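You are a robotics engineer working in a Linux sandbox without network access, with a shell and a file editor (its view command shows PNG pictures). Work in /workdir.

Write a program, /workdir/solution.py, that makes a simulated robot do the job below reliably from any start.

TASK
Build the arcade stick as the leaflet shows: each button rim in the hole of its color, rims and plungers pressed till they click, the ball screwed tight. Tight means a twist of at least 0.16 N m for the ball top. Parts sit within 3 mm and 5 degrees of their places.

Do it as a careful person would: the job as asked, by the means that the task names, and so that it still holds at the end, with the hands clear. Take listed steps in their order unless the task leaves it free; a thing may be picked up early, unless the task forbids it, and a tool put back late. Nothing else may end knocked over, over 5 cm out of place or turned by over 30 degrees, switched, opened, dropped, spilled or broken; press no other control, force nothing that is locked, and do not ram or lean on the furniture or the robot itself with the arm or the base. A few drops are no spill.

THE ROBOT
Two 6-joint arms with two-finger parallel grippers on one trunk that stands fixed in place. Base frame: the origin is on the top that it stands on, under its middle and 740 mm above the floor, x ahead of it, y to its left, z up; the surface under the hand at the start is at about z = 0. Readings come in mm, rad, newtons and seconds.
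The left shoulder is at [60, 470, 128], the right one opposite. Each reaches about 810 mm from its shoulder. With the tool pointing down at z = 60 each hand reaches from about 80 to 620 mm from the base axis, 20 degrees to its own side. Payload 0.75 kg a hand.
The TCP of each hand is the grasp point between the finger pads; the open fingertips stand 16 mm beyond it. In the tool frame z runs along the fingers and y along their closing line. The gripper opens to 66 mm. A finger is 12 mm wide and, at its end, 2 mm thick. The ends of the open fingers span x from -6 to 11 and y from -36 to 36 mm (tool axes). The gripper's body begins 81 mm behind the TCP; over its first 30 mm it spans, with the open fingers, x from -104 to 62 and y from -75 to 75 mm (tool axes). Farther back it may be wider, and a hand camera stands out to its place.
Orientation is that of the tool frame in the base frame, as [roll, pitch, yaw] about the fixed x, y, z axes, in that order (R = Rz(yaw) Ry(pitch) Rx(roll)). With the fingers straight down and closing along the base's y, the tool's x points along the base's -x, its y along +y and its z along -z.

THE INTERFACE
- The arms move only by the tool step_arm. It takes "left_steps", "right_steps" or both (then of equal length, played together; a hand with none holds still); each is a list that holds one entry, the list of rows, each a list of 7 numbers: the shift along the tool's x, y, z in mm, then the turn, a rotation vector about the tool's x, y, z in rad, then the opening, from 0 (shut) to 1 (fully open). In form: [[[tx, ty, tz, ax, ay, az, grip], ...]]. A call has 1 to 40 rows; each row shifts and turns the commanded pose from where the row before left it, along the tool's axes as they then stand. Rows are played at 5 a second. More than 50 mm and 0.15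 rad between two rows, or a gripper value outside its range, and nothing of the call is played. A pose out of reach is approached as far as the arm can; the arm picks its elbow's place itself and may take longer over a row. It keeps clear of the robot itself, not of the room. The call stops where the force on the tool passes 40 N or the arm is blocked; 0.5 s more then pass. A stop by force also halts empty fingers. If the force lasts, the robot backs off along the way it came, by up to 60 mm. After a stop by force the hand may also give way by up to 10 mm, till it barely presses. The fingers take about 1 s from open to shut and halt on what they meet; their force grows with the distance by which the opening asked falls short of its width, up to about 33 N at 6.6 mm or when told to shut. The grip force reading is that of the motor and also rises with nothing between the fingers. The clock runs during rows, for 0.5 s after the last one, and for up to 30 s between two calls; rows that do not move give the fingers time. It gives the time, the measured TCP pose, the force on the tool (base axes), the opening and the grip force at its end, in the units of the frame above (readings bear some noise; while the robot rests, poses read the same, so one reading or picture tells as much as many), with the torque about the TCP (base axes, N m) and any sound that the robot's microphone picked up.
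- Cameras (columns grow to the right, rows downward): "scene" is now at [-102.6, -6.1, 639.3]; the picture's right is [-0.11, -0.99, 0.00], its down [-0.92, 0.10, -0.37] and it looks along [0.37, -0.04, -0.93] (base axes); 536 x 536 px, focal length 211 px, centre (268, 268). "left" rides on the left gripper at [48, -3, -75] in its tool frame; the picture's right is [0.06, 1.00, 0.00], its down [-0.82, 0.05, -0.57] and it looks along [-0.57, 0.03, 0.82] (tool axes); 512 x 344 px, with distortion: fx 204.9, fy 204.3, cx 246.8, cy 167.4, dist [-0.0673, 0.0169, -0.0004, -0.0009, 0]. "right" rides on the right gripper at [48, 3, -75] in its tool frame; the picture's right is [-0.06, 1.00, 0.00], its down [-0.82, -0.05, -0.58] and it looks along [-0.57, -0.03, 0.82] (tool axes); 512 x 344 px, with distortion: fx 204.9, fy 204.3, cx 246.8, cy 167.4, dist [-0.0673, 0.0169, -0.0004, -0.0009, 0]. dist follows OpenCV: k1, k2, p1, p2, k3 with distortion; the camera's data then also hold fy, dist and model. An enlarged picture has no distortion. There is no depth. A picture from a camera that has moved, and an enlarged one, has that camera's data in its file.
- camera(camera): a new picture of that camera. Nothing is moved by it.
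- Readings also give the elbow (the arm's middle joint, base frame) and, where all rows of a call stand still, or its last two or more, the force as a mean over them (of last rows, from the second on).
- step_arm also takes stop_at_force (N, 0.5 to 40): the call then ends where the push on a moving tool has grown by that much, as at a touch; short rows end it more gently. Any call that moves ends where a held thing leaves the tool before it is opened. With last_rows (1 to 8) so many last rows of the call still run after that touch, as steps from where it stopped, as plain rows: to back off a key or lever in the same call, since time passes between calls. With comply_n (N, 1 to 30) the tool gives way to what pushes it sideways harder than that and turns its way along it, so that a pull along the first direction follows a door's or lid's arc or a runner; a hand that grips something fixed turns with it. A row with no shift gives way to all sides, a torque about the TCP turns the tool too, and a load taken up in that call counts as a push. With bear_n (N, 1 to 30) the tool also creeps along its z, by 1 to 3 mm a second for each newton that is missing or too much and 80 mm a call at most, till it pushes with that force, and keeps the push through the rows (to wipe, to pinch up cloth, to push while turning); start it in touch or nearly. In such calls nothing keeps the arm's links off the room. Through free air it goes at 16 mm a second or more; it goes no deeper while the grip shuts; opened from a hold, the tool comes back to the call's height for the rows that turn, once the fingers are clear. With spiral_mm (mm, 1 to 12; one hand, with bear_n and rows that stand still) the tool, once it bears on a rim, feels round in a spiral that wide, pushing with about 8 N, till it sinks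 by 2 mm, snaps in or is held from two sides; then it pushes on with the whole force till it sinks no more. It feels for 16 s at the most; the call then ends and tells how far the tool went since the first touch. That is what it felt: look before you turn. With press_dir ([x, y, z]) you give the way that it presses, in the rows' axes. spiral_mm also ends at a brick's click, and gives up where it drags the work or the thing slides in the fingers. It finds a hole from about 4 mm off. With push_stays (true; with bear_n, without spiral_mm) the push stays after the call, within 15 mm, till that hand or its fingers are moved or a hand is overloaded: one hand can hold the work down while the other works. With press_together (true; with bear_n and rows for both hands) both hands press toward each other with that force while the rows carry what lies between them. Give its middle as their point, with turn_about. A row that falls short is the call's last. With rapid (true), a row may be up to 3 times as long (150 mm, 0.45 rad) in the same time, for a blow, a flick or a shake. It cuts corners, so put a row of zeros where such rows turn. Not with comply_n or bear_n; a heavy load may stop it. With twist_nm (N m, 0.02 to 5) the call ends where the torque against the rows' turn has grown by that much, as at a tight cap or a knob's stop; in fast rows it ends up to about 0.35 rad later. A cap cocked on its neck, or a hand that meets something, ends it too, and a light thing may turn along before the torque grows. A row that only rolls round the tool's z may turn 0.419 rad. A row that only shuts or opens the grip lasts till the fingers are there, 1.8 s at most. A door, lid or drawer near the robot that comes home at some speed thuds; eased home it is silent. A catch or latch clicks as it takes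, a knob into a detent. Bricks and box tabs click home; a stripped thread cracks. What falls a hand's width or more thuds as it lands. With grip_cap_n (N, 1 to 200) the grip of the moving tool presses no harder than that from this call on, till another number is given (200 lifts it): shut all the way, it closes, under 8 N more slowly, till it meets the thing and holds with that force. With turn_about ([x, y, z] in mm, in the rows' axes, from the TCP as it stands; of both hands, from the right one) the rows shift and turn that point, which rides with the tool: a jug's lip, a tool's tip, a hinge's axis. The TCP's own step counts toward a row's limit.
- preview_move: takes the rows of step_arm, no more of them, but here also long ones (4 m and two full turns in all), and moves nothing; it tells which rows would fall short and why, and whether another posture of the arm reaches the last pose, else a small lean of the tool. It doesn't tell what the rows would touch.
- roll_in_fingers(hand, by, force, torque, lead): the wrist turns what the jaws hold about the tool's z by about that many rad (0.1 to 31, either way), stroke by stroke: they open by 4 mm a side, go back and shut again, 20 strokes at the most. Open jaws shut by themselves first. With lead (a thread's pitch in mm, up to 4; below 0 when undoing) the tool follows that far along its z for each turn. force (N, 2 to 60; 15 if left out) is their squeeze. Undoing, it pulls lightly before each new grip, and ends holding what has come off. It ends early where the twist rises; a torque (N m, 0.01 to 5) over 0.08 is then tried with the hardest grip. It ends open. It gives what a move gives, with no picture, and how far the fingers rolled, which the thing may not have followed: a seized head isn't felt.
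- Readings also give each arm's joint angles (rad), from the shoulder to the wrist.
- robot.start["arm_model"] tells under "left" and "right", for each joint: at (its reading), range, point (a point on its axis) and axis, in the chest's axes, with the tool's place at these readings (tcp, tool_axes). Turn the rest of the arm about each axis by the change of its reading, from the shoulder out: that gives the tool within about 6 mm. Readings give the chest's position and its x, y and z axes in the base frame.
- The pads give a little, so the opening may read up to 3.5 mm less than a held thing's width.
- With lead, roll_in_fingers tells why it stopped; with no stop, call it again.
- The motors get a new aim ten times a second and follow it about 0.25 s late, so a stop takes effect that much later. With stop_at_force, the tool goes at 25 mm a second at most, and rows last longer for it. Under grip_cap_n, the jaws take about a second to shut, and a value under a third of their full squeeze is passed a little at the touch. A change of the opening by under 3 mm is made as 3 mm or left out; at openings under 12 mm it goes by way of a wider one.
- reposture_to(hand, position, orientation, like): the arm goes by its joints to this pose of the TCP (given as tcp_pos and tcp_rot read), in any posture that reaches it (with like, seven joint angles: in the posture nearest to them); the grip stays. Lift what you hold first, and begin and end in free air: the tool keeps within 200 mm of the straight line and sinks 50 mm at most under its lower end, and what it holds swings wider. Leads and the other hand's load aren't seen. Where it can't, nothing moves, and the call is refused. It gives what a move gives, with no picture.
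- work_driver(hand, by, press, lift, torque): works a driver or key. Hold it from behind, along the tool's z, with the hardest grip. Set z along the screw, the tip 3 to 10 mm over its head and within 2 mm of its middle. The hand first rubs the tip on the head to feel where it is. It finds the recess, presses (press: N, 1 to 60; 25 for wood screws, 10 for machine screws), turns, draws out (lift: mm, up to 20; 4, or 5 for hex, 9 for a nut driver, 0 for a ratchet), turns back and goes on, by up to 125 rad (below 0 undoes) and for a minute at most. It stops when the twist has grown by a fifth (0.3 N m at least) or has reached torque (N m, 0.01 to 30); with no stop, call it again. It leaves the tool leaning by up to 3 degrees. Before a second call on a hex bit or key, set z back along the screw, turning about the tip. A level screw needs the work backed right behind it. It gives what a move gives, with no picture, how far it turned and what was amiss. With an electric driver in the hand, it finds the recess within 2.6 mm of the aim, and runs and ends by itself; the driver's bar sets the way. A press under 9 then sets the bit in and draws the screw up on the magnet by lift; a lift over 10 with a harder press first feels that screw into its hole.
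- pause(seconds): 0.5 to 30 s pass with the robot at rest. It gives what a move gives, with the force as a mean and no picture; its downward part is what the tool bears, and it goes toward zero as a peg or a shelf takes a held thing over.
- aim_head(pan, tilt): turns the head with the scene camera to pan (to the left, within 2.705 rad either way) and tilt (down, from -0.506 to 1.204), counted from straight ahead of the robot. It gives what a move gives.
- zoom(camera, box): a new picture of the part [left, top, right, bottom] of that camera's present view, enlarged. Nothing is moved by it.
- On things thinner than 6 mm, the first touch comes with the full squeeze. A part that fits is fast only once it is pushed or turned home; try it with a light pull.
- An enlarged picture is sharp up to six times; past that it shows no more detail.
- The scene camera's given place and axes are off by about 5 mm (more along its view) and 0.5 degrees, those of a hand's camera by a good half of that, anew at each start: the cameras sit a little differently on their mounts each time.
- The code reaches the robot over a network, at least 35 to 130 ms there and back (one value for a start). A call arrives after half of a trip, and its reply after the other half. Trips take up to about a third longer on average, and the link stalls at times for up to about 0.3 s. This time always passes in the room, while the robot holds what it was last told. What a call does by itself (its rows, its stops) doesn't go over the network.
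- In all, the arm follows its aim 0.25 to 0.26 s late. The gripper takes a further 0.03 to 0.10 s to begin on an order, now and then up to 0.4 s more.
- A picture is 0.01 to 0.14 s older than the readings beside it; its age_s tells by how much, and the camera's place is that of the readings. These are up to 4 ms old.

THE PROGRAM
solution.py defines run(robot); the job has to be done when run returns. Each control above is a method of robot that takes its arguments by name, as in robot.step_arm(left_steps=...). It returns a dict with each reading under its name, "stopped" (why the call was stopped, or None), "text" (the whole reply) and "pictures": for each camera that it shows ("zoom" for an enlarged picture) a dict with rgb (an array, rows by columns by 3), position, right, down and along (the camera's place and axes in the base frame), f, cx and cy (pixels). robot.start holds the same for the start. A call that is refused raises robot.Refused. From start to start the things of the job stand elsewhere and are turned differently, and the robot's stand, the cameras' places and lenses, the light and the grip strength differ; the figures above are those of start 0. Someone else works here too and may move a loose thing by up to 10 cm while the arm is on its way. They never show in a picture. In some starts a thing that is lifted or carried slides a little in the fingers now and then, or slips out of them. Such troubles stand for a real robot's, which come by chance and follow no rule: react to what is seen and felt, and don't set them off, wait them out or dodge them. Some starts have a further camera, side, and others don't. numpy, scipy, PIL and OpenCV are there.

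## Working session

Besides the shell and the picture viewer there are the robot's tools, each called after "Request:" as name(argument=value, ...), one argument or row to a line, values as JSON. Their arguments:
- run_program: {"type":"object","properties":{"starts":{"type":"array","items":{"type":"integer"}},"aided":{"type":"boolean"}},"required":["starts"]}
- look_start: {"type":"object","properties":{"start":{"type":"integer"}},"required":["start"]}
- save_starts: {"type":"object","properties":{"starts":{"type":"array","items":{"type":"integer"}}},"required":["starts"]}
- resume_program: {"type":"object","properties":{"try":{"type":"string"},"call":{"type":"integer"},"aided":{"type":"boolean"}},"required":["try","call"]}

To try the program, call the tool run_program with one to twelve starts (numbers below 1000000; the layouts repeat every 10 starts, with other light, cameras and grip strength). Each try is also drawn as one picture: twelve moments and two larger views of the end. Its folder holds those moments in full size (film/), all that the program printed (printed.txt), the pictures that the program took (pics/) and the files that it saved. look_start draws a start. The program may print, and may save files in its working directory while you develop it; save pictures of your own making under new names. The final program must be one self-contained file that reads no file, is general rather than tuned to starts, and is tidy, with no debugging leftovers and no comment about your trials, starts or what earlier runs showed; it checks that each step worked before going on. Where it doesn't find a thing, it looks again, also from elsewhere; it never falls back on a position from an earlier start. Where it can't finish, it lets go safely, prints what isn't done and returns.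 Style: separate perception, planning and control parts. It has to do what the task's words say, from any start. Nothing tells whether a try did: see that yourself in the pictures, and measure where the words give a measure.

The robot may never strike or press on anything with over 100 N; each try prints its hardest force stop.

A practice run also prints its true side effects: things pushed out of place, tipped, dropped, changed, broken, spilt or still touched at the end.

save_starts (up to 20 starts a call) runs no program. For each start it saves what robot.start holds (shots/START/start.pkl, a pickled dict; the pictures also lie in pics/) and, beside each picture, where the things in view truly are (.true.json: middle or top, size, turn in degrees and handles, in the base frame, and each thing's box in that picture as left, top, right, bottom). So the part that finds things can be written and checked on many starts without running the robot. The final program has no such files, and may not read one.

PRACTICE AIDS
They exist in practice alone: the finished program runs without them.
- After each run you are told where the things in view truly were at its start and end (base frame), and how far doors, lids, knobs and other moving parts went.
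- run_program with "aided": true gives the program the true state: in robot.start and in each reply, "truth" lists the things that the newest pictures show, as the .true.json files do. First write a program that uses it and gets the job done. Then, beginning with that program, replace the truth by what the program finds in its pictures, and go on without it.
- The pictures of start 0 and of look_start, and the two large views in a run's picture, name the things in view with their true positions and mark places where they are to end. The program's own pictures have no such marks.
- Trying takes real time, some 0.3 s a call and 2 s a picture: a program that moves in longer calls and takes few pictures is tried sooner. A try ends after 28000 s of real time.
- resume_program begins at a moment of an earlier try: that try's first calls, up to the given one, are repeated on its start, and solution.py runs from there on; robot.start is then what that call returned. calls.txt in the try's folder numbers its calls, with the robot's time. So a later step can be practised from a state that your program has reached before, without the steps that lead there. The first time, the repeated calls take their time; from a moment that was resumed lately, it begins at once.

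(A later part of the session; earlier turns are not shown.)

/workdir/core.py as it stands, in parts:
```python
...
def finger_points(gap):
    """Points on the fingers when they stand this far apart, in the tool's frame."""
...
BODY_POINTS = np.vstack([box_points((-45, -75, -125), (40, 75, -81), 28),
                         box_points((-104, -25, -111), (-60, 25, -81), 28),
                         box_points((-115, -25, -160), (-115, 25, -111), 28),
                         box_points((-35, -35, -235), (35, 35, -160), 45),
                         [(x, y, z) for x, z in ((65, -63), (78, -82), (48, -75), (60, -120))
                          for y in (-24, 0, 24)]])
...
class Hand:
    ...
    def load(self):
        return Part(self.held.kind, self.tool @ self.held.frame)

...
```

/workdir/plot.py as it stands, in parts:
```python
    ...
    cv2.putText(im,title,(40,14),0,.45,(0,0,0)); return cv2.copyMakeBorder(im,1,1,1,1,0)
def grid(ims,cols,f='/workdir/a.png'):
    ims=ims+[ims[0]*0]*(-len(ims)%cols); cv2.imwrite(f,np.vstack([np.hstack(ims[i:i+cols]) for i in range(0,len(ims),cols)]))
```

```bash
cd /workdir && for d in 029_start103 030_start113; do grep -E "roll" runs/$d/out.txt | head -6; grep -c roll runs/$d/out.txt; done; cat > t_self4.py <<'EOF'
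from devrun import *
import itertools
arm,data=pickle.load(open('runs/031_start0/prev.pkl','rb'))
X=np.array([d[0] for d in data]); Y=np.array(["robot's body" in d[2] and 'no clear posture' in d[2] for d in data])
near=np.linalg.norm((X[:,:3,3]-arm.foot)[:,:2],axis=1)>262
X,Y=X[near],Y[near]; print(len(X),Y.sum())
loc=np.vstack([finger_points(66),BODY_POINTS])
P=loc@X[:,:3,:3].transpose(0,2,1)+X[:,None,:3,3]
Q=P[~Y].reshape(-1,3); r=np.linalg.norm(Q[:,:2],axis=1); b=np.degrees(np.arctan2(Q[:,1],Q[:,0]))
for z in range(0,340,20):
    print(z,[int(r[(Q[:,2]>=z)&(Q[:,2]<z+20)&(b>=a)&(b<a+30)].min(initial=999)) for a in range(-150,60,30)])
R=np.linalg.norm(P[...,:2],axis=2)
for k in np.argsort(R.min(axis=1))[::-1]:
    if Y[k] and R[k].min()>25: j=np.argmin(R[k]); print('hit',R[k].min().round(),loc[j],P[k,j])
print()
for k in np.argsort(R.min(axis=1))[:200]:
    if not Y[k] and R[k].min()<50: j=np.argmin(R[k]); print('free',R[k].min().round(),loc[j],P[k,j])
EOF
python3 t_self4.py; python3 - <<'EOF'
import cv2,glob,numpy as np
a=cv2.imread('/workdir/runs/037_start123/film/07_1643s.png'); print(a.shape)
h,w=a.shape[:2]
ims=[cv2.resize(a[int(h*.35):,int(w*.2):int(w*.85)],(600,600))]
import os
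f=sorted(glob.glob('/workdir/runs/037_start126/pics/*_zoom.png'),key=lambda f:int(os.path.basename(f).split('_')[0]))
z=[int(l.split()[0]) for l in open('/workdir/runs/037_start126/calls.txt') if 'zoom' in l]
ims.append(cv2.resize(cv2.imread(f[z.index(728)]),(893,600)))
cv2.imwrite('/workdir/a.png',np.hstack(ims))
EOF
```

```text
   [1074] roll 2.39 True 2.494 twist 0.12 [152.1 -29.9 109.8]
   [1077] roll -2.9 True -0.393 twist -0.06 [152.2 -29.9 109.8]
   [1085] roll 2.9 True 2.489 twist 0.1 [152.1 -29.6 111. ]
   [1088] roll -2.89 True -0.384 twist -0.06 [152.5 -30.2 110.3]
   [1096] roll 2.87 True 2.487 twist 0.08 [152.8 -30.6 111.9]
   [1099] roll -2.88 True -0.391 twist -0.02 [153.4 -30.7 111.1]
36
   [1092] roll 0.85 True -0.78 twist 0.03 [143.8  33.6 109.5]
   [1095] roll -1.73 True -2.5 twist 0.01 [142.8  34.1 108.2]
   [1103] roll 1.79 True -0.78 twist 0.06 [142.8  33.8 111.5]
   [1106] roll -1.72 True -2.49 twist -0.0 [140.9  34.2 110. ]
   [1114] roll 1.7 True -0.78 twist 0.06 [144.9  33.1 110.6]
   [1117] roll -1.71 True -2.5 twist 0.02 [143.2  33.3 108.5]
57
300 61
0 [91, 79, 97, 57, 84, 92, 152]
20 [84, 72, 55, 53, 52, 66, 64]
40 [72, 53, 35, 51, 53, 55, 54]
60 [64, 51, 42, 28, 45, 30, 25]
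80 [43, 25, 33, 27, 29, 26, 18]
100 [30, 29, 26, 23, 29, 3, 21]
120 [11, 13, 13, 17, 21, 16, 17]
140 [23, 19, 7, 9, 3, 7, 14]
160 [3, 7, 15, 20, 10, 7, 15]
180 [2, 11, 3, 9, 9, 12, 9]
200 [7, 14, 4, 12, 11, 6, 18]
220 [9, 18, 3, 11, 15, 20, 18]
240 [10, 16, 18, 28, 16, 10, 20]
260 [18, 22, 12, 36, 12, 19, 8]
280 [62, 28, 27, 42, 26, 9, 26]
300 [36, 46, 41, 38, 29, 49, 42]
320 [68, 16, 57, 38, 61, 12, 32]
hit 45.0 [-104.   25.  -81.] [ 20.9 -39.5 167.6]
hit 40.0 [-104.   25.  -96.] [ 34.6 -20.1 156. ]
hit 33.0 [  9. -35.  16.] [ -8.1 -31.9  19. ]
hit 32.0 [  -2.5   75.  -125. ] [ 18.7 -25.8 139.5]

free 2.0 [  40.   75. -103.] [  0.5   1.9 207.2]
free 3.0 [-104.    0.  -96.] [ -2.1  -1.7 197.7]
free 3.0 [  40.  -75. -125.] [ -2.4  -2.  165.1]
free 3.0 [ -23.8  -50.  -125. ] [  2.9  -1.1 144.8]
free 4.0 [-104.   25. -111.] [  0.6  -3.5 237.3]
free 4.0 [-45.  50. -81.] [  1.4   3.4 182.3]
free 5.0 [-115.   25. -111.] [ -2.2   4.2 198.6]
free 5.0 [-45.  50. -81.] [ -5.2  -0.3 209.1]
free 6.0 [ -82.    0. -111.] [  6.4   1.3 215.5]
free 7.0 [ -23.8   75.  -125. ] [ -6.   -3.2 156. ]
free 8.0 [ 25.1 -61.  -69. ] [  7.6   1.5 152.7]
free 8.0 [ 65. -24. -63.] [  7.5   2.  177.8]
free 8.0 [  40.   50. -125.] [ -0.1  -7.9 173.6]
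free 8.0 [  40.   75. -125.] [  1.5   7.8 164.5]
free 9.0 [   0.   -35.  -197.5] [  1.1   8.8 209.6]
free 9.0 [-115.    0. -160.] [  7.6   4.7 265. ]
free 9.0 [-115.    0. -111.] [ -6.5  -6.2 230.9]
free 9.0 [ -35.   35. -235.] [  4.2   8.1 335. ]
free 9.0 [ 18.8 -75.  -81. ] [  8.9   3.2 160.2]
free 10.0 [  35.  -35. -235.] [  9.5   2.4 292.4]
free 10.0 [-104.   25.  -81.] [  8.1  -5.8 158.4]
free 12.0 [-115.   25. -160.] [  2.6  11.5 270.1]
free 12.0 [  35.    0. -235.] [ 11.1  -5.6 271.6]
free 12.0 [ -45.  -50. -125.] [  4.8  11.5 189.6]
free 13.0 [-104.  -25.  -96.] [ -9.5  -8.6 189.6]
free 15.0 [-45.  75. -81.] [ -6.9 -12.8 205.8]
free 15.0 [  18.8  -75.  -103. ] [ 11.   10.1 159.3]
free 15.0 [  40.   75. -125.] [ -7.3 -13.5 191.7]
free 16.0 [  35.  -35. -235.] [ 15.3  -3.6 266.7]
free 16.0 [   0.  -35. -235.] [  4.7 -15.5 267.3]
free 19.0 [  -2.5  -75.  -103. ] [ -5.1 -18.  222.1]
free 19.0 [  35.    0. -235.] [ -9.9 -16.1 264.4]
free 20.0 [ -23.8   75.  -125. ] [  1.2 -19.9 211.8]
free 20.0 [ -45.  -75. -103.] [ -6.1 -19.  144. ]
free 20.0 [ 78. -24. -82.] [ 20.4  -0.7 150.3]
free 21.0 [-115.   25. -111.] [ 10.6  18.3 104.3]
free 22.0 [-115.  -25. -160.] [ 22.   -1.1 252.3]
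free 23.0 [-104.   25.  -96.] [ 21.5   6.7 166.6]
free 23.0 [ 11.7 -41.6   2. ] [  8.3 -21.  123.3]
free 23.0 [ 78. -24. -82.] [ -2.4 -22.5 172.2]
free 23.0 [-115.   25. -111.] [  7.2 -21.5 152.7]
free 23.0 [-104.   25. -111.] [ 20.7   9.6 182.3]
free 23.0 [-45.  75. -81.] [ 19.  -13.1 183.6]
free 23.0 [-104.  -25. -111.] [ 20.  -11.7 199.5]
free 24.0 [ -45.  -50. -125.] [ 23.5  -4.7 149.4]
free 24.0 [ -45.  -75. -103.] [  7.4 -23.2 146.6]
free 24.0 [-45. -75. -81.] [ 19.3 -15.  200.9]
free 25.0 [ -23.8  -75.  -103. ] [ -7.  -24.4 120.7]
free 26.0 [ -45.  -75. -125.] [ 26.1   2.5 208.6]
free 26.0 [ -1. -35.  16.] [ 14.3 -22.3 102.7]
free 29.0 [-45.  75. -81.] [ 12.1 -26.9 186.3]
free 30.0 [  35.  -35. -235.] [ 25.7 -15.1 239.3]
free 30.0 [ -23.8  -75.  -103. ] [ -3.3 -30.  170.5]
free 30.0 [-45. -75. -81.] [ 24.  -18.5 110.1]
free 31.0 [  18.8  -75.  -125. ] [-12.3 -28.3 203.3]
free 32.0 [ 78. -24. -82.] [ 25.3 -19.9 156.8]
free 32.0 [  35.  -35. -235.] [ 22.7  22.8 329.2]
free 32.0 [  40.   75. -103.] [ 29.8 -12.2 232.4]
free 33.0 [  40.  -75. -125.] [ 32.5  -5.5 114.9]
free 34.0 [  40.   75. -125.] [ 21.2 -26.6 201.6]
free 34.0 [ -45.   75. -125.] [ 25.6 -22.5 150. ]
free 35.0 [-115.   25. -160.] [ 25.2  23.9 268.7]
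free 35.0 [  40.  -75. -125.] [  9.2 -33.5 234.4]
free 35.0 [-104.   25.  -81.] [ 35.   -2.4 221.8]
free 35.0 [-45.  75. -81.] [ 32.4  13.6 200.7]
free 37.0 [-104.   25.  -81.] [ 33.1  15.8 186.2]
free 37.0 [-45.  75. -81.] [ 26.3 -26.  217. ]
free 37.0 [  35.    0. -235.] [ 36.4  -6.4 302.3]
free 37.0 [ 78.  24. -82.] [ 23.8 -28.4 168.1]
free 37.0 [  40.   75. -103.] [-16.  -33.6 177.6]
free 37.0 [ -45.   75. -125.] [  7.8 -36.5 158. ]
free 37.0 [-115.   25. -111.] [ 26.3  26.7 199.5]
free 38.0 [ 40.  75. -81.] [ 34.8 -15.8 217.6]
free 40.0 [-115.   25. -111.] [ 31.4  24.4 208.9]
free 40.0 [ -1. -35.  16.] [ 32.  -23.7 103.1]
free 40.0 [  40.  -75. -125.] [ 33.9 -21.1 179.8]
free 40.0 [ 78.  24. -82.] [ 32.8 -23.7 187.7]
free 41.0 [  18.8   75.  -125. ] [  4.5 -40.5 239.6]
free 41.0 [ -45.   75. -125.] [ 22.1 -34.9 224. ]
free 42.0 [ 18.8  75.  -81. ] [ 39.9 -11.3 119. ]
free 42.0 [-104.    0.  -81.] [ 39.9 -11.8 229.3]
free 42.0 [-104.  -25.  -81.] [  1.  -41.7 210.3]
free 42.0 [-115.  -25. -111.] [  0.8 -41.7 260.6]
free 43.0 [-82.  25. -81.] [ 15.8 -39.8 130.4]
free 43.0 [ 78.  24. -82.] [ 37.5 -21.  188.1]
free 43.0 [ 40.  75. -81.] [ 16.7  39.7 124.1]
free 44.0 [ -45.   75. -125.] [ 23.  -36.9 174.6]
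free 44.0 [-45. -75. -81.] [ 43.7   4.  192. ]
free 44.0 [ 40.  75. -81.] [ 42.2 -13.3 216.4]
free 45.0 [-23.8  75.  -81. ] [ 10.4 -44.1  77.8]
free 46.0 [-45.  75. -81.] [ 31.4 -33.4 119.3]
free 46.0 [  40.  -75. -125.] [-36.4 -28.2 136.9]
free 47.0 [-115.    0. -111.] [ 47.1   3.5 210.1]
free 48.0 [  35.  -35. -235.] [ 40.6 -24.6 232.6]
free 49.0 [ 78. -24. -82.] [ 48.2  -8.5 186.9]
free 49.0 [  40.  -75. -125.] [ 21.4  44.2 110.2]
free 49.0 [  40.  -75. -125.] [ -8.5 -48.4 174.2]
free 49.0 [  40.   75. -125.] [ 46.4 -16.3 165.8]
free 49.0 [-45. -75. -81.] [ 11.7 -48.  131.4]
free 50.0 [-115.   25. -111.] [ 14.8  47.3 240.3]
free 50.0 [ -1. -35.  16.] [ 40.1 -29.1  66.9]
(400, 640, 3)
```

View /workdir/a.png

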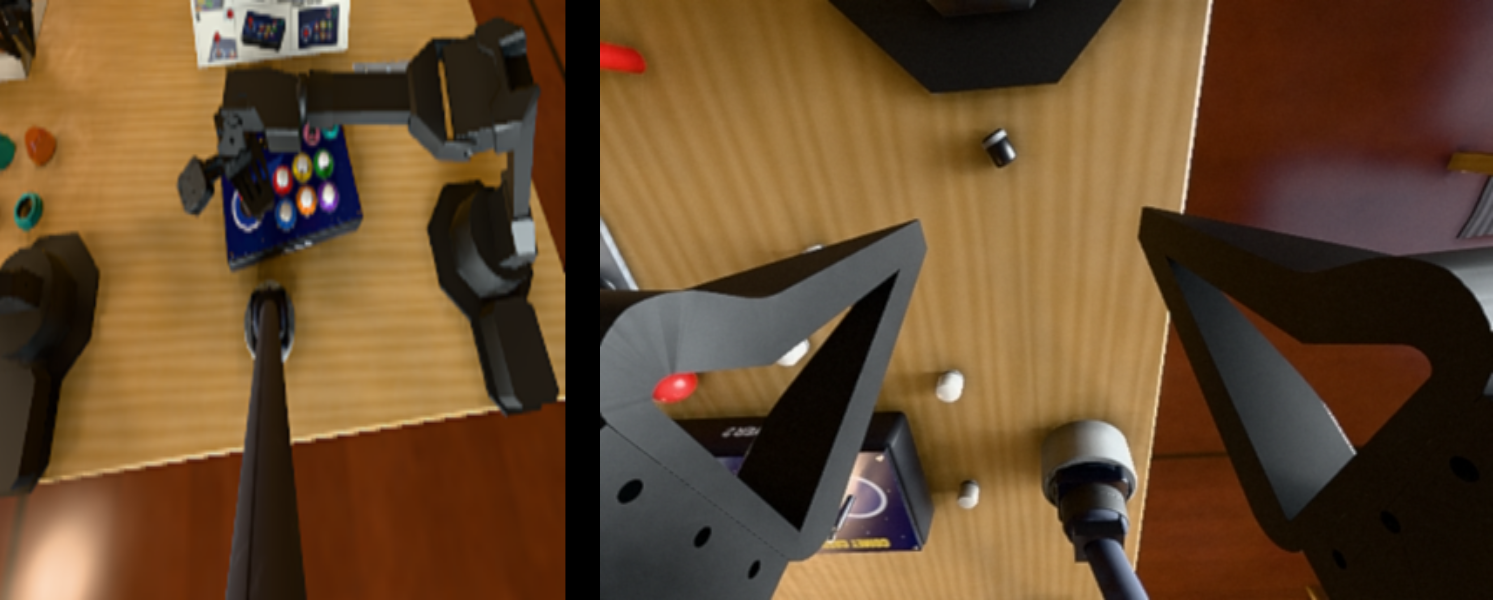

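```bash
cd /workdir && wc -l src/*.py && cat src/a_head.py src/b_kit.py && cat src/f_bench.py
```

```text
   78 src/a_head.py
  118 src/b_kit.py
  231 src/c_view.py
  138 src/d_outline.py
  189 src/e_find.py
  195 src/f_bench.py
  154 src/k_arm.py
   82 src/l_room.py
  205 src/m_plan.py
  214 src/p_hand.py
  183 src/q_scout.py
  329 src/r_job.py
   11 src/z_run.py
 2127 total
"""Builds the arcade stick kit: rims, plungers, dust cover, sleeve and ball.

Lengths are in mm, angles in rad.  A pose is a 4 x 4 matrix.  The "world" is the base frame
as the case anchors it: each hand learns from its own pictures of the case how its true pose
differs from its readings.  The file has four parts: the kit, perception, planning, control.
"""
from contextlib import suppress
from copy import copy
from dataclasses import dataclass
from functools import lru_cache

import cv2
import numpy as np
from scipy.ndimage import grey_dilation, maximum_filter1d
from scipy.optimize import lsq_linear
from scipy.spatial.transform import Rotation

UP = np.array([0.0, 0.0, 1.0])


def unit(v):
    return np.asarray(v, float) / np.linalg.norm(v, axis=-1, keepdims=True)


def turn(vector):
    return cv2.Rodrigues(np.asarray(vector, float))[0]


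def turn_vector(matrix):
    return Rotation.from_matrix(matrix).as_rotvec()


def turn_onto(axis, other):
    """The smallest turn that lays one unit vector on another."""
    normal = np.cross(axis, other)
    sine = np.linalg.norm(normal)
    return turn(normal * np.arctan2(sine, axis @ other) / max(sine, 1e-12))


def pose(position=(0, 0, 0), axes=np.eye(3)):
    result = np.eye(4)
    result[:3, :3], result[:3, 3] = axes, position
    return result


def inverse(frame):
    return pose(-frame[:3, :3].T @ frame[:3, 3], frame[:3, :3].T)


def apply(frame, points):
    return np.asarray(points, float) @ frame[:3, :3].T + frame[:3, 3]


def nudge(frame, change):
    """The pose shifted by change[:3] and turned about its own origin by change[3:]."""
    return pose(frame[:3, 3] + change[:3], turn(change[3:]) @ frame[:3, :3])


def difference(frame, other):
    """The change that nudges the other pose onto this one."""
    return np.r_[frame[:3, 3] - other[:3, 3], turn_vector(frame[:3, :3] @ other[:3, :3].T)]


def wrap(angle):
    return (angle + np.pi) % (2 * np.pi) - np.pi


def heading(angle):
    return np.array([np.cos(angle), np.sin(angle), 0.0])


def azimuth(v):
    return float(np.arctan2(v[1], v[0]))


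def read_tool(reply, side):
    axes = Rotation.from_euler("xyz", reply[side + "_tcp_rot"]).as_matrix()
    return pose(reply[side + "_tcp_pos"], axes)


def across(axis):
    """Two unit vectors at right angles to the axis and to each other; the first one is level."""
    first = unit(np.cross(UP, axis) if abs(axis[2]) < 0.999 else np.cross([0, 1, 0], axis))
    return first, np.cross(axis, first)


def along_axis(foot, axis=UP):
    """The pose of a round part from the middle of its foot and its axis."""
    return pose(foot, np.column_stack([*across(unit(axis)), unit(axis)]))


def circle(radius, height, count=48):
    angles = np.linspace(0, 2 * np.pi, count, endpoint=False)
    return np.stack([radius * np.cos(angles), radius * np.sin(angles), 0 * angles + height], -1)


# ----------------------------------------------------------------------------------------------
# The kit.  The case's frame lies in the middle of its top, x toward the buttons, z up.
# ----------------------------------------------------------------------------------------------

CASE_TOP = 52.0
CASE_HALF = np.array([149.0, 91.0])
HOLES = {"teal": (112, 62), "pink": (68, 62), "green": (80, 8), "yellow": (32, 12),
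         "red": (-16, 2), "purple": (76, -42), "orange": (28, -38), "blue": (-20, -48)}
SMALL = ("teal", "pink")
SHAFT, SHAFT_TOP = np.array([-96.0, -18.0, 0.0]), 42.0
# Hue in degrees and saturation of the colors.
TINTS = {"teal": (174, 0.75), "pink": (341, 0.42), "green": (117, 0.7), "yellow": (49, 0.87),
         "red": (2, 0.85), "purple": (277, 0.68), "orange": (26, 0.9), "blue": (216, 0.78),
         "white": (40, 0.05)}
# The white circles printed on the top: middle, radius, width of the line, the color inside.
CIRCLES = [(xy, 19.0 if name in SMALL else 22.0, 1.2, name) for name, xy in HOLES.items()]
CIRCLES.append((SHAFT[:2], 33.5, 5.0, "blue"))
# The leaflet is a wedge; its frame lies in the middle of its front foot, x away from the reader.
LEAFLET_HALF, LEAFLET_DEPTH, LEAFLET_TOP = 210.0, 220.0, np.array([132.0, 270.0])
UPWARD, OUTWARD, DOWNWARD = (0, 1), (1, 0), (0, -1)


@dataclass(eq=False)
class Kind:
    """A sort of part.  All are round; their frame lies in the middle of the foot."""
    name: str
    color: str
    pieces: list             # convex pieces, each by the (radius, height) of its corners
    creases: list            # edges inside the silhouette: radius, height, the way they face
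    hold: float              # the fingertips stay this far above the foot
    band: float = None       # the height of a grey band
    either_way: bool = False

    def __post_init__(self):
        corners = [corner for piece in self.pieces for corner in piece]
        self.radius, self.height = np.max(corners, axis=0)
        self.points = np.concatenate([circle(r, h, 24) for r, h in corners])
        self.middle = UP * self.height / 2


def rim_kind(color):
    r = 14.5 if color in SMALL else 17.5
    flange, body = [(r, 16), (r, 23), (r - 1, 24)], [(r - 5.1, 0), (r - 3.1, 2.7), (r - 3.1, 16)]
    creases = [(r - 1, 24, UPWARD), (r - 4, 24, UPWARD), (r - 5.1, 0, DOWNWARD)]
    return Kind(color + " rim", color, [flange, body], creases, hold=17.0)


def plunger_kind(color, r):
    body = [(r - 1.1, 0), (r, 2), (r, 20), (r - 1.3, 22)]
    creases = [(r, 2.2, OUTWARD), (r, 5.8, OUTWARD)]
    return Kind(color + " plunger", color, [body], creases, hold=12.0, band=4.0)


RIMS = {color: rim_kind(color) for color in HOLES}
BLACK, WHITE = plunger_kind("black", 8.8), plunger_kind("white", 11.95)
COVER = Kind("dust cover", "black", [[(18.9, 0), (18.9, 3.5)]], [], hold=-1.2, either_way=True)
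SLEEVE = Kind("sleeve", "red", [[(7.45, 0), (7.45, 28)]], [(5.9, 28, UPWARD), (5.9, 0, DOWNWARD)],
              hold=13.0, either_way=True)
BALL_CENTRE = 15.1
BALL = Kind("ball", "red", [[(17.5 * np.sin(a), BALL_CENTRE - 17.5 * np.cos(a))
                             for a in np.linspace(0.53, np.pi, 21)]], [], hold=6.0)
KINDS = [*RIMS.values(), BLACK, WHITE, COVER, SLEEVE, BALL]


@dataclass(eq=False)
class Step:
    """A step of the leaflet: a kind of part, and where in the case's frame its foot is to end."""
    kind: Kind
    where: str
    seat: np.ndarray
    entry: float             # this far above its seat, the foot meets what takes it
    drop: float              # the fingers bring it down to this far above its seat

    def __str__(self):
        return f"{self.kind.name} {self.where}"


STEPS = [Step(RIMS[color], "in its hole", np.r_[xy, -16.0], 16, 2.5) for color, xy in HOLES.items()]
STEPS += [Step(BLACK if color in SMALL else WHITE, f"in the {color} rim", np.r_[xy, -7.0], 15, 5.5)
          for color, xy in HOLES.items()]
STEPS += [Step(kind, "on the shaft", SHAFT + UP * height, SHAFT_TOP - height, drop)
          for kind, height, drop in ((COVER, 0.0, 3), (SLEEVE, 3.5, 2), (BALL, 32.5, 6.8))]
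TWIST = 0.38   # N m at the wrist: well over the 0.16 that the ball needs, with the joint's friction


@dataclass(eq=False)
class Part:
    kind: Kind
    frame: np.ndarray

    @property
    def points(self):
        return apply(self.frame, self.kind.points)

    @property
    def middle(self):
        return apply(self.frame, self.kind.middle)

    def flipped(self):
        return Part(self.kind, self.frame @ pose(2 * self.kind.middle, np.diag([1.0, -1, -1])))


BARRED = 1000.0


class Heights:
    """How high things stand on the table, on a grid."""

    CELL, CORNER, SHAPE = 2.0, np.array([-250.0, -800.0]), (525, 800)

    def __init__(self):
        self.map = np.zeros(self.SHAPE, np.float32)
        self.grown = {}

    @classmethod
    def cells(cls, points):
        return (np.asarray(points)[..., :2] - cls.CORNER) / cls.CELL

    @classmethod
    def places(cls):
        rows, cols = np.indices(cls.SHAPE)
        return np.stack([cls.CORNER[0] + cls.CELL * rows, cls.CORNER[1] + cls.CELL * cols,
                         0.0 * rows], -1)

    def add(self, points, height=None):
        """Adds a convex thing by points on it."""
        corners = cv2.convexHull(np.round(8 * self.cells(points)[:, ::-1]).astype(np.int32))
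        layer = np.zeros_like(self.map)
        cv2.fillConvexPoly(layer, corners, float(height or np.max(points[:, 2])), shift=3)
        np.maximum(self.map, layer, out=self.map)

    def around(self, margin):
        """The map with all things made wider by the margin."""
        steps = round(margin / self.CELL)
        if steps == 0:
            return self.map
        if steps not in self.grown:
            shape = cv2.MORPH_RECT if steps % 5 in (2, 4) else cv2.MORPH_CROSS
            self.grown[steps] = cv2.dilate(self.around((steps - 1) * self.CELL),
                                           cv2.getStructuringElement(shape, (3, 3)))
        return self.grown[steps]

    def gaps(self, points, margin):
        """How far the points are above the widened things."""
        cells = np.clip(np.round(self.cells(points)).astype(int), 0, np.array(self.SHAPE) - 1)
        return points[..., 2] - self.around(margin)[cells[..., 0], cells[..., 1]]

    def crowding(self, tools, local, margins):
        """A cost of these poses for points of the tool: BARRED within the first of the margins
        (sideways, upward), less within the others."""
        points = local @ tools[:, :3, :3].transpose(0, 2, 1) + tools[:, None, :3, 3]
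        return sum(cost * (self.gaps(points, side).min(axis=1) < above)
                   for cost, (side, above) in zip((BARRED, 4, 1), margins))


PLACES = Heights.places()


def case_corners(case, grow=0.0):
    x, y = CASE_HALF + grow
    return apply(case, [(-x, -y, 0), (-x, y, 0), (x, y, 0), (x, -y, 0)])


def leaflet_slices(frame, half):
    """The wedge as a stair of flat slices that encloses it."""
    back, top = LEAFLET_TOP / 18
    return [apply(frame, [(x, y, top * (k + 1)) for x in (back * k, LEAFLET_DEPTH)
                          for y in (-half, half)]) for k in range(18)]


def find_leaflet(evidence):
    """The leaflet's frame: it covers its own width of table, with bare table before and beside."""
    offsets = Heights.CELL * (np.indices((281, 281)).transpose(1, 2, 0) - 140)
    best = (-np.inf, None)
    for yaw in np.radians(np.arange(-30, 31)):
        x, y = np.moveaxis(offsets @ turn(UP * yaw)[:2, :2], -1, 0)
        under = (x > 0) & (x < 60) & (abs(y) < LEAFLET_HALF)
        around = (x > -20) & (x < 60) & (abs(y) < LEAFLET_HALF + 20) & ~under
        kernel = around / around.sum() - under / under.sum()
        scores = cv2.filter2D(evidence, -1, kernel.astype(np.float32))
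        at = np.unravel_index(np.argmax(scores), scores.shape)
        best = max(best, (scores[at], pose(PLACES[at], turn(UP * yaw))), key=lambda fit: fit[0])
    return best[1] if best[0] > 1.0 else None


class Bench:
    """What is known of the table and the things on it."""

    def __init__(self, case):
        self.case, self.leaflet = case, None
        self.loose, self.done = [], []
        self.useless = []   # things that look like parts, but that no hand can use
        self.bare = np.zeros(Heights.SHAPE, bool)
        self.covered = np.zeros(Heights.SHAPE, bool)

    def seated(self, step, above=0.0, case=None):
        case = self.case if case is None else case
        return Part(step.kind, along_axis(apply(case, step.seat + UP * above), case[:3, 2]))

    def move_case(self, case):
        self.case = pose([*case[:2, 3], CASE_TOP], turn(UP * azimuth(case[:3, 0])))

    def parts(self):
        return self.loose + self.useless + [self.seated(step) for step in self.done]

    def missing(self):
        """The kinds of which the steps need more than are known."""
        return [kind for kind in KINDS if sum(step.kind is kind for step in STEPS)
                > sum(each.kind is kind for each in self.loose + self.done)]

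    def add(self, part):
        self.loose = [other for other in self.loose
                      if np.linalg.norm(other.middle - part.middle) > 14] + [part]
        self.covered &= np.linalg.norm(PLACES - part.middle * [1, 1, 0], axis=-1) > (
            part.kind.radius + 9)

    def on_case(self, points):
        return np.all(np.abs(apply(inverse(self.case), points)[..., :2]) < CASE_HALF, axis=-1)

    def level_under(self, point):
        return CASE_TOP if self.on_case(point) else 0.0

    def is_bare(self, points):
        """Whether the table has been seen all around these points."""
        rows, cols = np.round(Heights.cells(points)).astype(int).T
        return cv2.erode(self.bare.astype(np.uint8), disk(8))[rows, cols] > 0

    def room(self, arms=(), without=None, guess=True):
        """The heights of all known things, the robot's own pole and arm bases among them.

        Till the leaflet is found, the guess is a wider one that stands right behind the case."""
        room, corners = Heights(), case_corners(self.case, 2)
        things = [corners, apply(self.case, SHAFT + circle(5, SHAFT_TOP + 1)),
                  *(part.points for part in self.parts() if part is not without)]
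        for arm in arms:
            things += [arm.foot + circle(108, 85), arm.foot + circle(66, 200),
                       arm.base[:3, 3] + circle(60, 700)]
        if self.leaflet is not None:
            things += leaflet_slices(self.leaflet, LEAFLET_HALF + 4)
        elif guess:
            things += leaflet_slices(pose([corners[:, 0].max(), 0, 0]), LEAFLET_HALF + 70)
        for points in things:
            room.add(points)
        return room

    def clutter(self):
        """Things of unknown shape: where the table was looked at and never seen."""
        clutter = Heights()
        unknown = (self.covered & ~self.bare).astype(np.uint8)
        clutter.map[cv2.morphologyEx(unknown, cv2.MORPH_OPEN, disk(3)) > 0] = 40
        return clutter

    def free_spots(self):
        """Places with bare table all around, on a coarse grid."""
        free = self.bare & (self.room().map == 0)
        space = Heights.CELL * cv2.distanceTransform(free.astype(np.uint8), cv2.DIST_L2, 3)
        return PLACES[::20, ::20][space[::20, ::20] > 40]

    def known_pixels(self, view, with_case):
        known = np.zeros_like(view.hidden)
        things = [part.points for part in self.parts()]
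        if with_case:
            corners = case_corners(self.case)
            things.append(np.linspace(corners, np.roll(corners, 1, axis=0), 12).reshape(-1, 3))
            things[-1] = np.vstack([things[-1], things[-1] * [1, 1, 0]])
        for points in things:
            known |= view.mask(view.silhouette(points), 3)
        return known

    def take_in(self, view):
        """Notes where a view shows bare table, and where something that is not known."""
        pixels = view.project(PLACES)
        seen = view.sees(pixels) & (np.linalg.norm(PLACES - view.camera[:3, 3], axis=-1) < 430)
        table = view.sample(pixels, painted(view, "table").astype(np.float32)) > 0.9
        known = view.sample(pixels, self.known_pixels(view, True)) > 0
        self.bare |= seen & table & ~known
        self.covered |= seen & ~table & ~known

    def place_leaflet(self):
        self.leaflet = find_leaflet(np.where(self.bare, 1, -1.0 * self.covered).astype(np.float32))

    def suspects(self, view, color):
        """Where patches of this color lie on the table that may be parts not yet known."""
        known = self.known_pixels(view, True)
        table = painted(view, "table")
        for hull in patches(view, color, 0.8):
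            point = view.on_level(centre_of(hull), 12)[0]
            scale = view.scale(point)
            inside = view.mask(hull)
            around = (view.mask(hull, 14 * scale) > inside) & (view.hidden == 0)
            if (np.linalg.norm(point - view.camera[:3, 3]) < 400 and point[2] < view.camera[2, 3]
                    and 9 < np.sqrt(cv2.contourArea(hull)) / scale < 52
                    and view.sees(np.vstack([hull + 2, hull - 2])).all()
                    and known[inside > 0].mean() < 0.5 and table[around].mean() > 0.25):
                yield point
```

```bash
cd /workdir && cat src/r_job.py src/z_run.py
```

```text
class Job:
    """Works through the steps of the leaflet."""

    # Where a part is tried if it does not go in: off the aim along the hand's view, and sideways.
    TRIES = ((0, 0), (-1.3, 0), (1.3, 0), (0, 1.2), (0, -1.2))

    def __init__(self, robot):
        self.robot = robot
        self.scout = Scout(robot)
        self.last_seen = np.array([250.0, 0.0, 0.0])
        self.placed_by = None   # the hand that has put the present part in its place, still loose
        self.snaps = 0          # how many had been heard before that
        self.presses = 0        # how often the part has been pressed since

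    @property
    def bench(self):
        return self.scout.bench

    def hand_of(self, arm):
        return self.scout.hands[self.scout.arms.index(arm)]

    def planner(self, without=None):
        return Planner(self.scout.arms, self.bench, without)

    def best_move(self, parts, step):
        for spare in (SPARE, 7):
            moves = [self.planner(part).next_move(part, step, spare) for part in parts]
            if any(moves):
                return min(filter(None, moves), key=lambda move: move.cost)
        self.bench.loose = [part for part in self.bench.loose if part not in parts]
        self.bench.useless += parts
        raise Trouble(f"no hand can bring the {step.kind.name} to its place")

    def choose(self, step):
        """The best first move that the robot allows, among the parts that would do for a step."""
        if step.kind in self.bench.missing():
            self.scout.hunt(step.kind, self.last_seen)
        parts = [part for part in self.bench.loose if part.kind is step.kind]
        if not parts:
            raise Stuck(f"no {step.kind.name} was found that a hand can use")
        for _ in range(20):
            move = self.best_move(parts, step)
            hand, tools = self.hand_of(move.arm), (move.pick, move.place)
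            hand.set_gap(opening_for(step.kind, move.spare), relax=False)
            barred = [tool for tool in tools if not self.scout.reaches(hand, tool)]
            if not barred:
                return move
            for tool in barred:
                move.arm.shunned += [(tool, 15, BARRED), (tool, 45, 1)]
        raise Trouble(f"the robot is in its own way at the {step.kind.name}")

    def pick(self, hand, move):
        """Looks at a part from close by, and takes it; False if it lies otherwise than planned."""
        part, kind = move.part, move.part.kind
        self.scout.travel(hand, hand.arm.over(move.pick, HOVER))
        hand.approach(move.pick, [HOVER - 12])
        view = hand.look_at(part.middle, kind.radius + 18)
        seen = recognize(view, [kind], part.middle, self.bench.level_under(part.middle), part)
        self.bench.loose.remove(part)
        self.last_seen = part.middle
        if seen is None or seen.kind is not kind:
            raise Trouble(f"the {kind.name} is not where it was")
        if kind.either_way and seen.frame[:3, 2] @ part.frame[:3, 2] < 0:
            seen = seen.flipped()
        if (np.linalg.norm(seen.middle - part.middle) > 12
                or seen.frame[:3, 2] @ part.frame[:3, 2] < 0.95):
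            self.bench.add(seen)
            return False
        spin = turn_onto(part.frame[:3, 2], seen.frame[:3, 2])
        grip = pose(seen.middle - spin @ part.middle, spin) @ move.pick
        hand.approach(grip, (26, 14, 6, 0))
        hand.set_gap(0)
        if not hand.holds(kind):
            raise Trouble(f"the fingers missed the {kind.name}")
        frame = inverse(hand.tool) @ seen.frame
        hand.held = Part(kind, along_axis(frame[:3, 3] * [1, 0, 1], frame[:3, 2] * [1, 0, 1]))
        hand.rise(HOVER)
        return True

    def see_held(self, hand):
        """Measures how the part sits in the fingers."""
        kind, tool, load = hand.held.kind, hand.tool, hand.load
        if hand.width < 2 * kind.radius - 7:
            raise Trouble(f"the {kind.name} slipped out")
        view = hand.look_at(load.middle, kind.radius + 12)
        x, y, z = tool[:3, :3].T
        fits = []
        for slid in (1, 2.5, 5):
            freedom = freedom_of(load, [2 * slid * x, 0.8 * y, 1.5 * slid * z],
                                 [0.05 * slid * y] * (kind is not BALL), apply(tool, PINCH))
            fits.append(fit_part(view, load, freedom, 1 + 3 * slid))
            if fits[-1][1] > 0.8:
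                break
        part, share = max(fits, key=lambda fit: fit[1])
        if share > 0.55:
            hand.held = Part(kind, inverse(tool) @ part.frame)
        return share > 0.55

    def see_placed(self, hand, step):
        """The case, and how high above its seat the step's part is seen in it, if at all."""
        view, case = self.scout.see_case(hand, self.bench.seated(step, 10).middle, 50)
        guess = self.bench.seated(step, step.drop / 2, case)
        part, share = fit_part(view, guess, freedom_of(guess, np.diag([0.4, 0.4, 4]), [], UP), 5)
        height = apply(inverse(case), part.frame[:3, 3])[2] - step.seat[2]
        return case, height if share > 0.5 else None

    def line_up(self, hand, step, near, off):
        """Brings the held part down to just over its place; gives the pose that would seat it."""
        side = unit(near[:3, 1] * [1, 1, 0])
        shift = pose(off[0] * np.cross(side, UP) + off[1] * side)
        for heights in ((16, 8), (4, 1.5)):
            if not self.see_held(hand):
                raise Trouble(f"the {step.kind.name} is not seen well in the fingers")
            mouth = self.bench.seated(step, step.entry).frame[:3, 3]
            _, case = self.scout.see_case(hand, mouth, 60)
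            entry = shift @ hand.carrying(self.bench.seated(step, step.entry, case), near)
            if entry[:3, 2] @ near[:3, 2] < 0.96:
                raise Trouble(f"the {step.kind.name} has tipped in the fingers")
            hand.approach(entry, heights)
        return raised(entry, -step.entry)

    def insert(self, hand, step, move):
        """Leads the held part into its place, as far as it goes with little force."""
        hover = step.entry - step.drop + 42
        self.scout.travel(hand, hand.arm.over(move.place, hover))
        for off in self.TRIES:
            hand.approach(move.place, [hover - 14])
            seat = self.line_up(hand, step, move.place, off)
            if step.kind is BALL:
                if hand.sink(seat, 4) < step.drop + 1.3:
                    return
            elif hand.sink(raised(seat, step.entry - 7), 10) < 2:
                hand.sink(raised(seat, step.drop), 6, stride=max(3, (step.entry - 7) / 6))
                return
            hand.relax()
            hand.rise(move.place[2, 3] + hover - hand.tool[2, 3])
            hand.anchor()
        raise Trouble(f"the {step.kind.name} does not go into its place")

    def release(self, hand, spare):
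        part = hand.load
        hand.set_gap(opening_for(part.kind, spare))
        hand.held = None
        self.last_seen = part.middle
        hand.rise(HOVER)
        return part

    def set_down(self, hand, move):
        self.scout.travel(hand, hand.arm.over(move.place, HOVER))
        self.see_held(hand)
        tool = hand.carrying(move.goal, move.place)
        hand.approach(tool, (36, 20, 10, 4))
        hand.sink(raised(tool, -8), 3.5)
        self.bench.add(self.release(hand, SPARE))

    def put_in(self, hand, step, move):
        self.snaps, self.presses = self.scout.snaps, 0
        self.insert(hand, step, move)
        self.placed_by = hand
        if step.kind is BALL:
            hand.held = None
        else:
            self.release(hand, 8)

    def place(self, step):
        """Makes one move with a part for the step.  If it fails, the next one is to differ."""
        move = self.choose(step)
        hand = self.hand_of(move.arm)
        try:
            if self.pick(hand, move):
                if move.final:
                    self.put_in(hand, step, move)
                else:
                    self.set_down(hand, move)
        except Trouble:
            move.arm.shunned += [(move.pick, 45, 6), (move.place, 45, 3)]
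            raise

    def gone(self, step):
        self.placed_by = None
        return Trouble(f"the {step.kind.name} is not in its place")

    def press(self, step):
        """Presses with the fingertips on a part that sits in its place, till it clicks."""
        gap = 0 if step.kind.band else 2 * step.kind.radius - 7.5
        top = self.bench.seated(step, step.kind.height).frame[:3, 3]
        last = self.placed_by
        arm, tool = self.planner().fingertip_press(top, gap, last.arm, last.tool)
        if arm is None:
            raise Stuck(f"the fingertips do not reach the {step.kind.name}")
        hand = self.hand_of(arm)
        hand.gap = gap
        self.scout.travel(hand, hand.arm.over(tool, 38))
        hand.approach(tool, [26])
        _, case = self.scout.see_case(hand, top, 55)
        tool = pose(self.bench.seated(step, step.kind.height, case).frame[:3, 3] - top) @ tool
        hand.approach(tool, (14, 8, 4))
        met = hand.sink(raised(tool, -8), 2.5, stride=3) > 2
        if met and self.scout.snaps == self.snaps:
            hand.push(5 * int(np.clip(self.presses, 1, 3)))
            self.presses += 1
        hand.relax()
        hand.rise(40)
        if self.scout.snaps == self.snaps:
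            raise Trouble(f"the {step.kind.name} did not click") if met else self.gone(step)

    def check_on_shaft(self, step):
        """Makes sure that a part lies around the shaft: with a second look, if need be."""
        hand = self.placed_by
        near = np.linalg.norm(hand.tool[:2, 3] - self.bench.seated(step).middle[:2]) < 60
        if not near or self.see_placed(hand, step)[1] is None:
            if self.see_placed(self.go_over_shaft(), step)[1] is None:
                raise self.gone(step)

    def go_over_shaft(self):
        arm, tool = self.planner().ball_grip(self.bench.seated(STEPS[-1], STEPS[-1].drop))
        if arm is None:
            raise Stuck("no hand gets over the shaft")
        hand = self.placed_by = self.hand_of(arm)
        hand.gap = opening_for(BALL, 12)
        self.scout.travel(hand, hand.arm.over(tool, HOVER))
        hand.approach(tool, [24])
        return hand

    def grip_ball(self, hand, step):
        """From above, takes hold of the ball on the shaft; tells if it is seen to be high up."""
        hand.anchor()
        case, height = self.see_placed(hand, step)
        ball = self.bench.seated(step, step.drop / 2 if height is None else height, case)
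        axes = turn_onto(hand.tool[:3, 2], -case[:3, 2]) @ hand.tool[:3, :3]
        centre = apply(ball.frame, UP * BALL_CENTRE)
        hand.approach(pose(centre - axes @ BALL_GRIP, axes), (12, 5, 0))
        hand.set_gap(0)
        if not hand.holds(BALL):
            raise self.gone(step) if height is None else Trouble("the fingers missed the ball")
        return height is not None and height > 3.5

    def screw(self, step):
        """Turns the ball down its thread stroke by stroke, and then tight."""
        hand, gap = self.placed_by, opening_for(BALL, 12)
        if hand.gap > 0 or not hand.holds(BALL):
            hand = self.go_over_shaft()
            self.grip_ball(hand, step)
        low, high = self.planner().roll_range(hand.arm, hand.tool, gap)
        for _ in range(int(75 / max(high - low, 1))):
            stopped = not hand.roll(high - hand.wrist, 0.2, twist_nm=0.12)
            hand.set_gap(gap)
            hand.roll(low - hand.wrist)
            hand.rise(24)
            high_up = self.grip_ball(hand, step)
            if stopped and not high_up and hand.tighten():
                hand.set_gap(gap, relax=False)
                hand.rise(30)
                return
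        raise Trouble("the ball does not get tight")

    def secure(self, step):
        """Makes a part fast that is in its place, and sure of that."""
        if step.kind is BALL:
            self.screw(step)
        elif step.where == "on the shaft":
            self.check_on_shaft(step)
        elif self.scout.snaps == self.snaps:
            self.press(step)

    def free_hands(self):
        """Takes the hands up from what they touch."""
        for hand in self.scout.hands:
            hand.play([hand.command] * 2)
            if hand.held and hand.width < 2 * hand.held.kind.radius - 7:
                self.last_seen, hand.held = hand.load.middle, None
            if not hand.held and hand.gap < hand.width - 2:
                hand.set_gap(hand.width + 12)
            if hand.tool[2, 3] < 135:
                hand.relax()
                hand.rise(min(150 - hand.tool[2, 3], HOVER))

    def put_down_all(self):
        for hand in filter(lambda hand: hand.held, self.scout.hands):
            move = self.planner().putting_down(hand.arm, hand.held, hand.tool)
            if move is None:
                raise Stuck(f"there is no place to put the {hand.held.kind.name} down")
            self.set_down(hand, move)

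    def do(self, step):
        trouble = None
        for arm in self.scout.arms:
            arm.shunned = []
        for _ in range(14):
            try:
                if trouble:
                    self.free_hands()
                    if isinstance(trouble, CaseLost):
                        self.scout.refind_case()
                    self.put_down_all()
                    trouble = None
                if not self.placed_by:
                    self.place(step)
                if self.placed_by:
                    self.secure(step)
                    self.bench.done.append(step)
                    self.placed_by = None
                    return
            except (Trouble, self.robot.Refused) as error:
                trouble = error
                print(f"{step}: {trouble}")
        raise Stuck("too many tries")

    def work(self):
        for tries_left in (3, 2, 1, 0):
            try:
                self.scout.get_bearings()
                self.scout.survey()
                break
            except (Trouble, self.robot.Refused) as trouble:
                print(f"Looking around: {trouble}")
                if not tries_left:
                    raise Stuck("the table could not be surveyed") from trouble
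        for step in STEPS:
            self.do(step)
            print(f"{step}: done")

    def leave(self):
        """Lets go of all, and takes the hands away from the work."""
        for act in (self.free_hands, self.put_down_all, self.scout.clear_view):
            with suppress(Trouble, Stuck, self.robot.Refused):
                act()


def run(robot):
    job = Job(robot)
    try:
        job.work()
    except Stuck as reason:
        done = job.bench.done if job.bench else []
        print(f"Stopped: {reason}.  Not done:")
        print("\n".join(f"  {step}" for step in STEPS if step not in done))
    job.leave()
```

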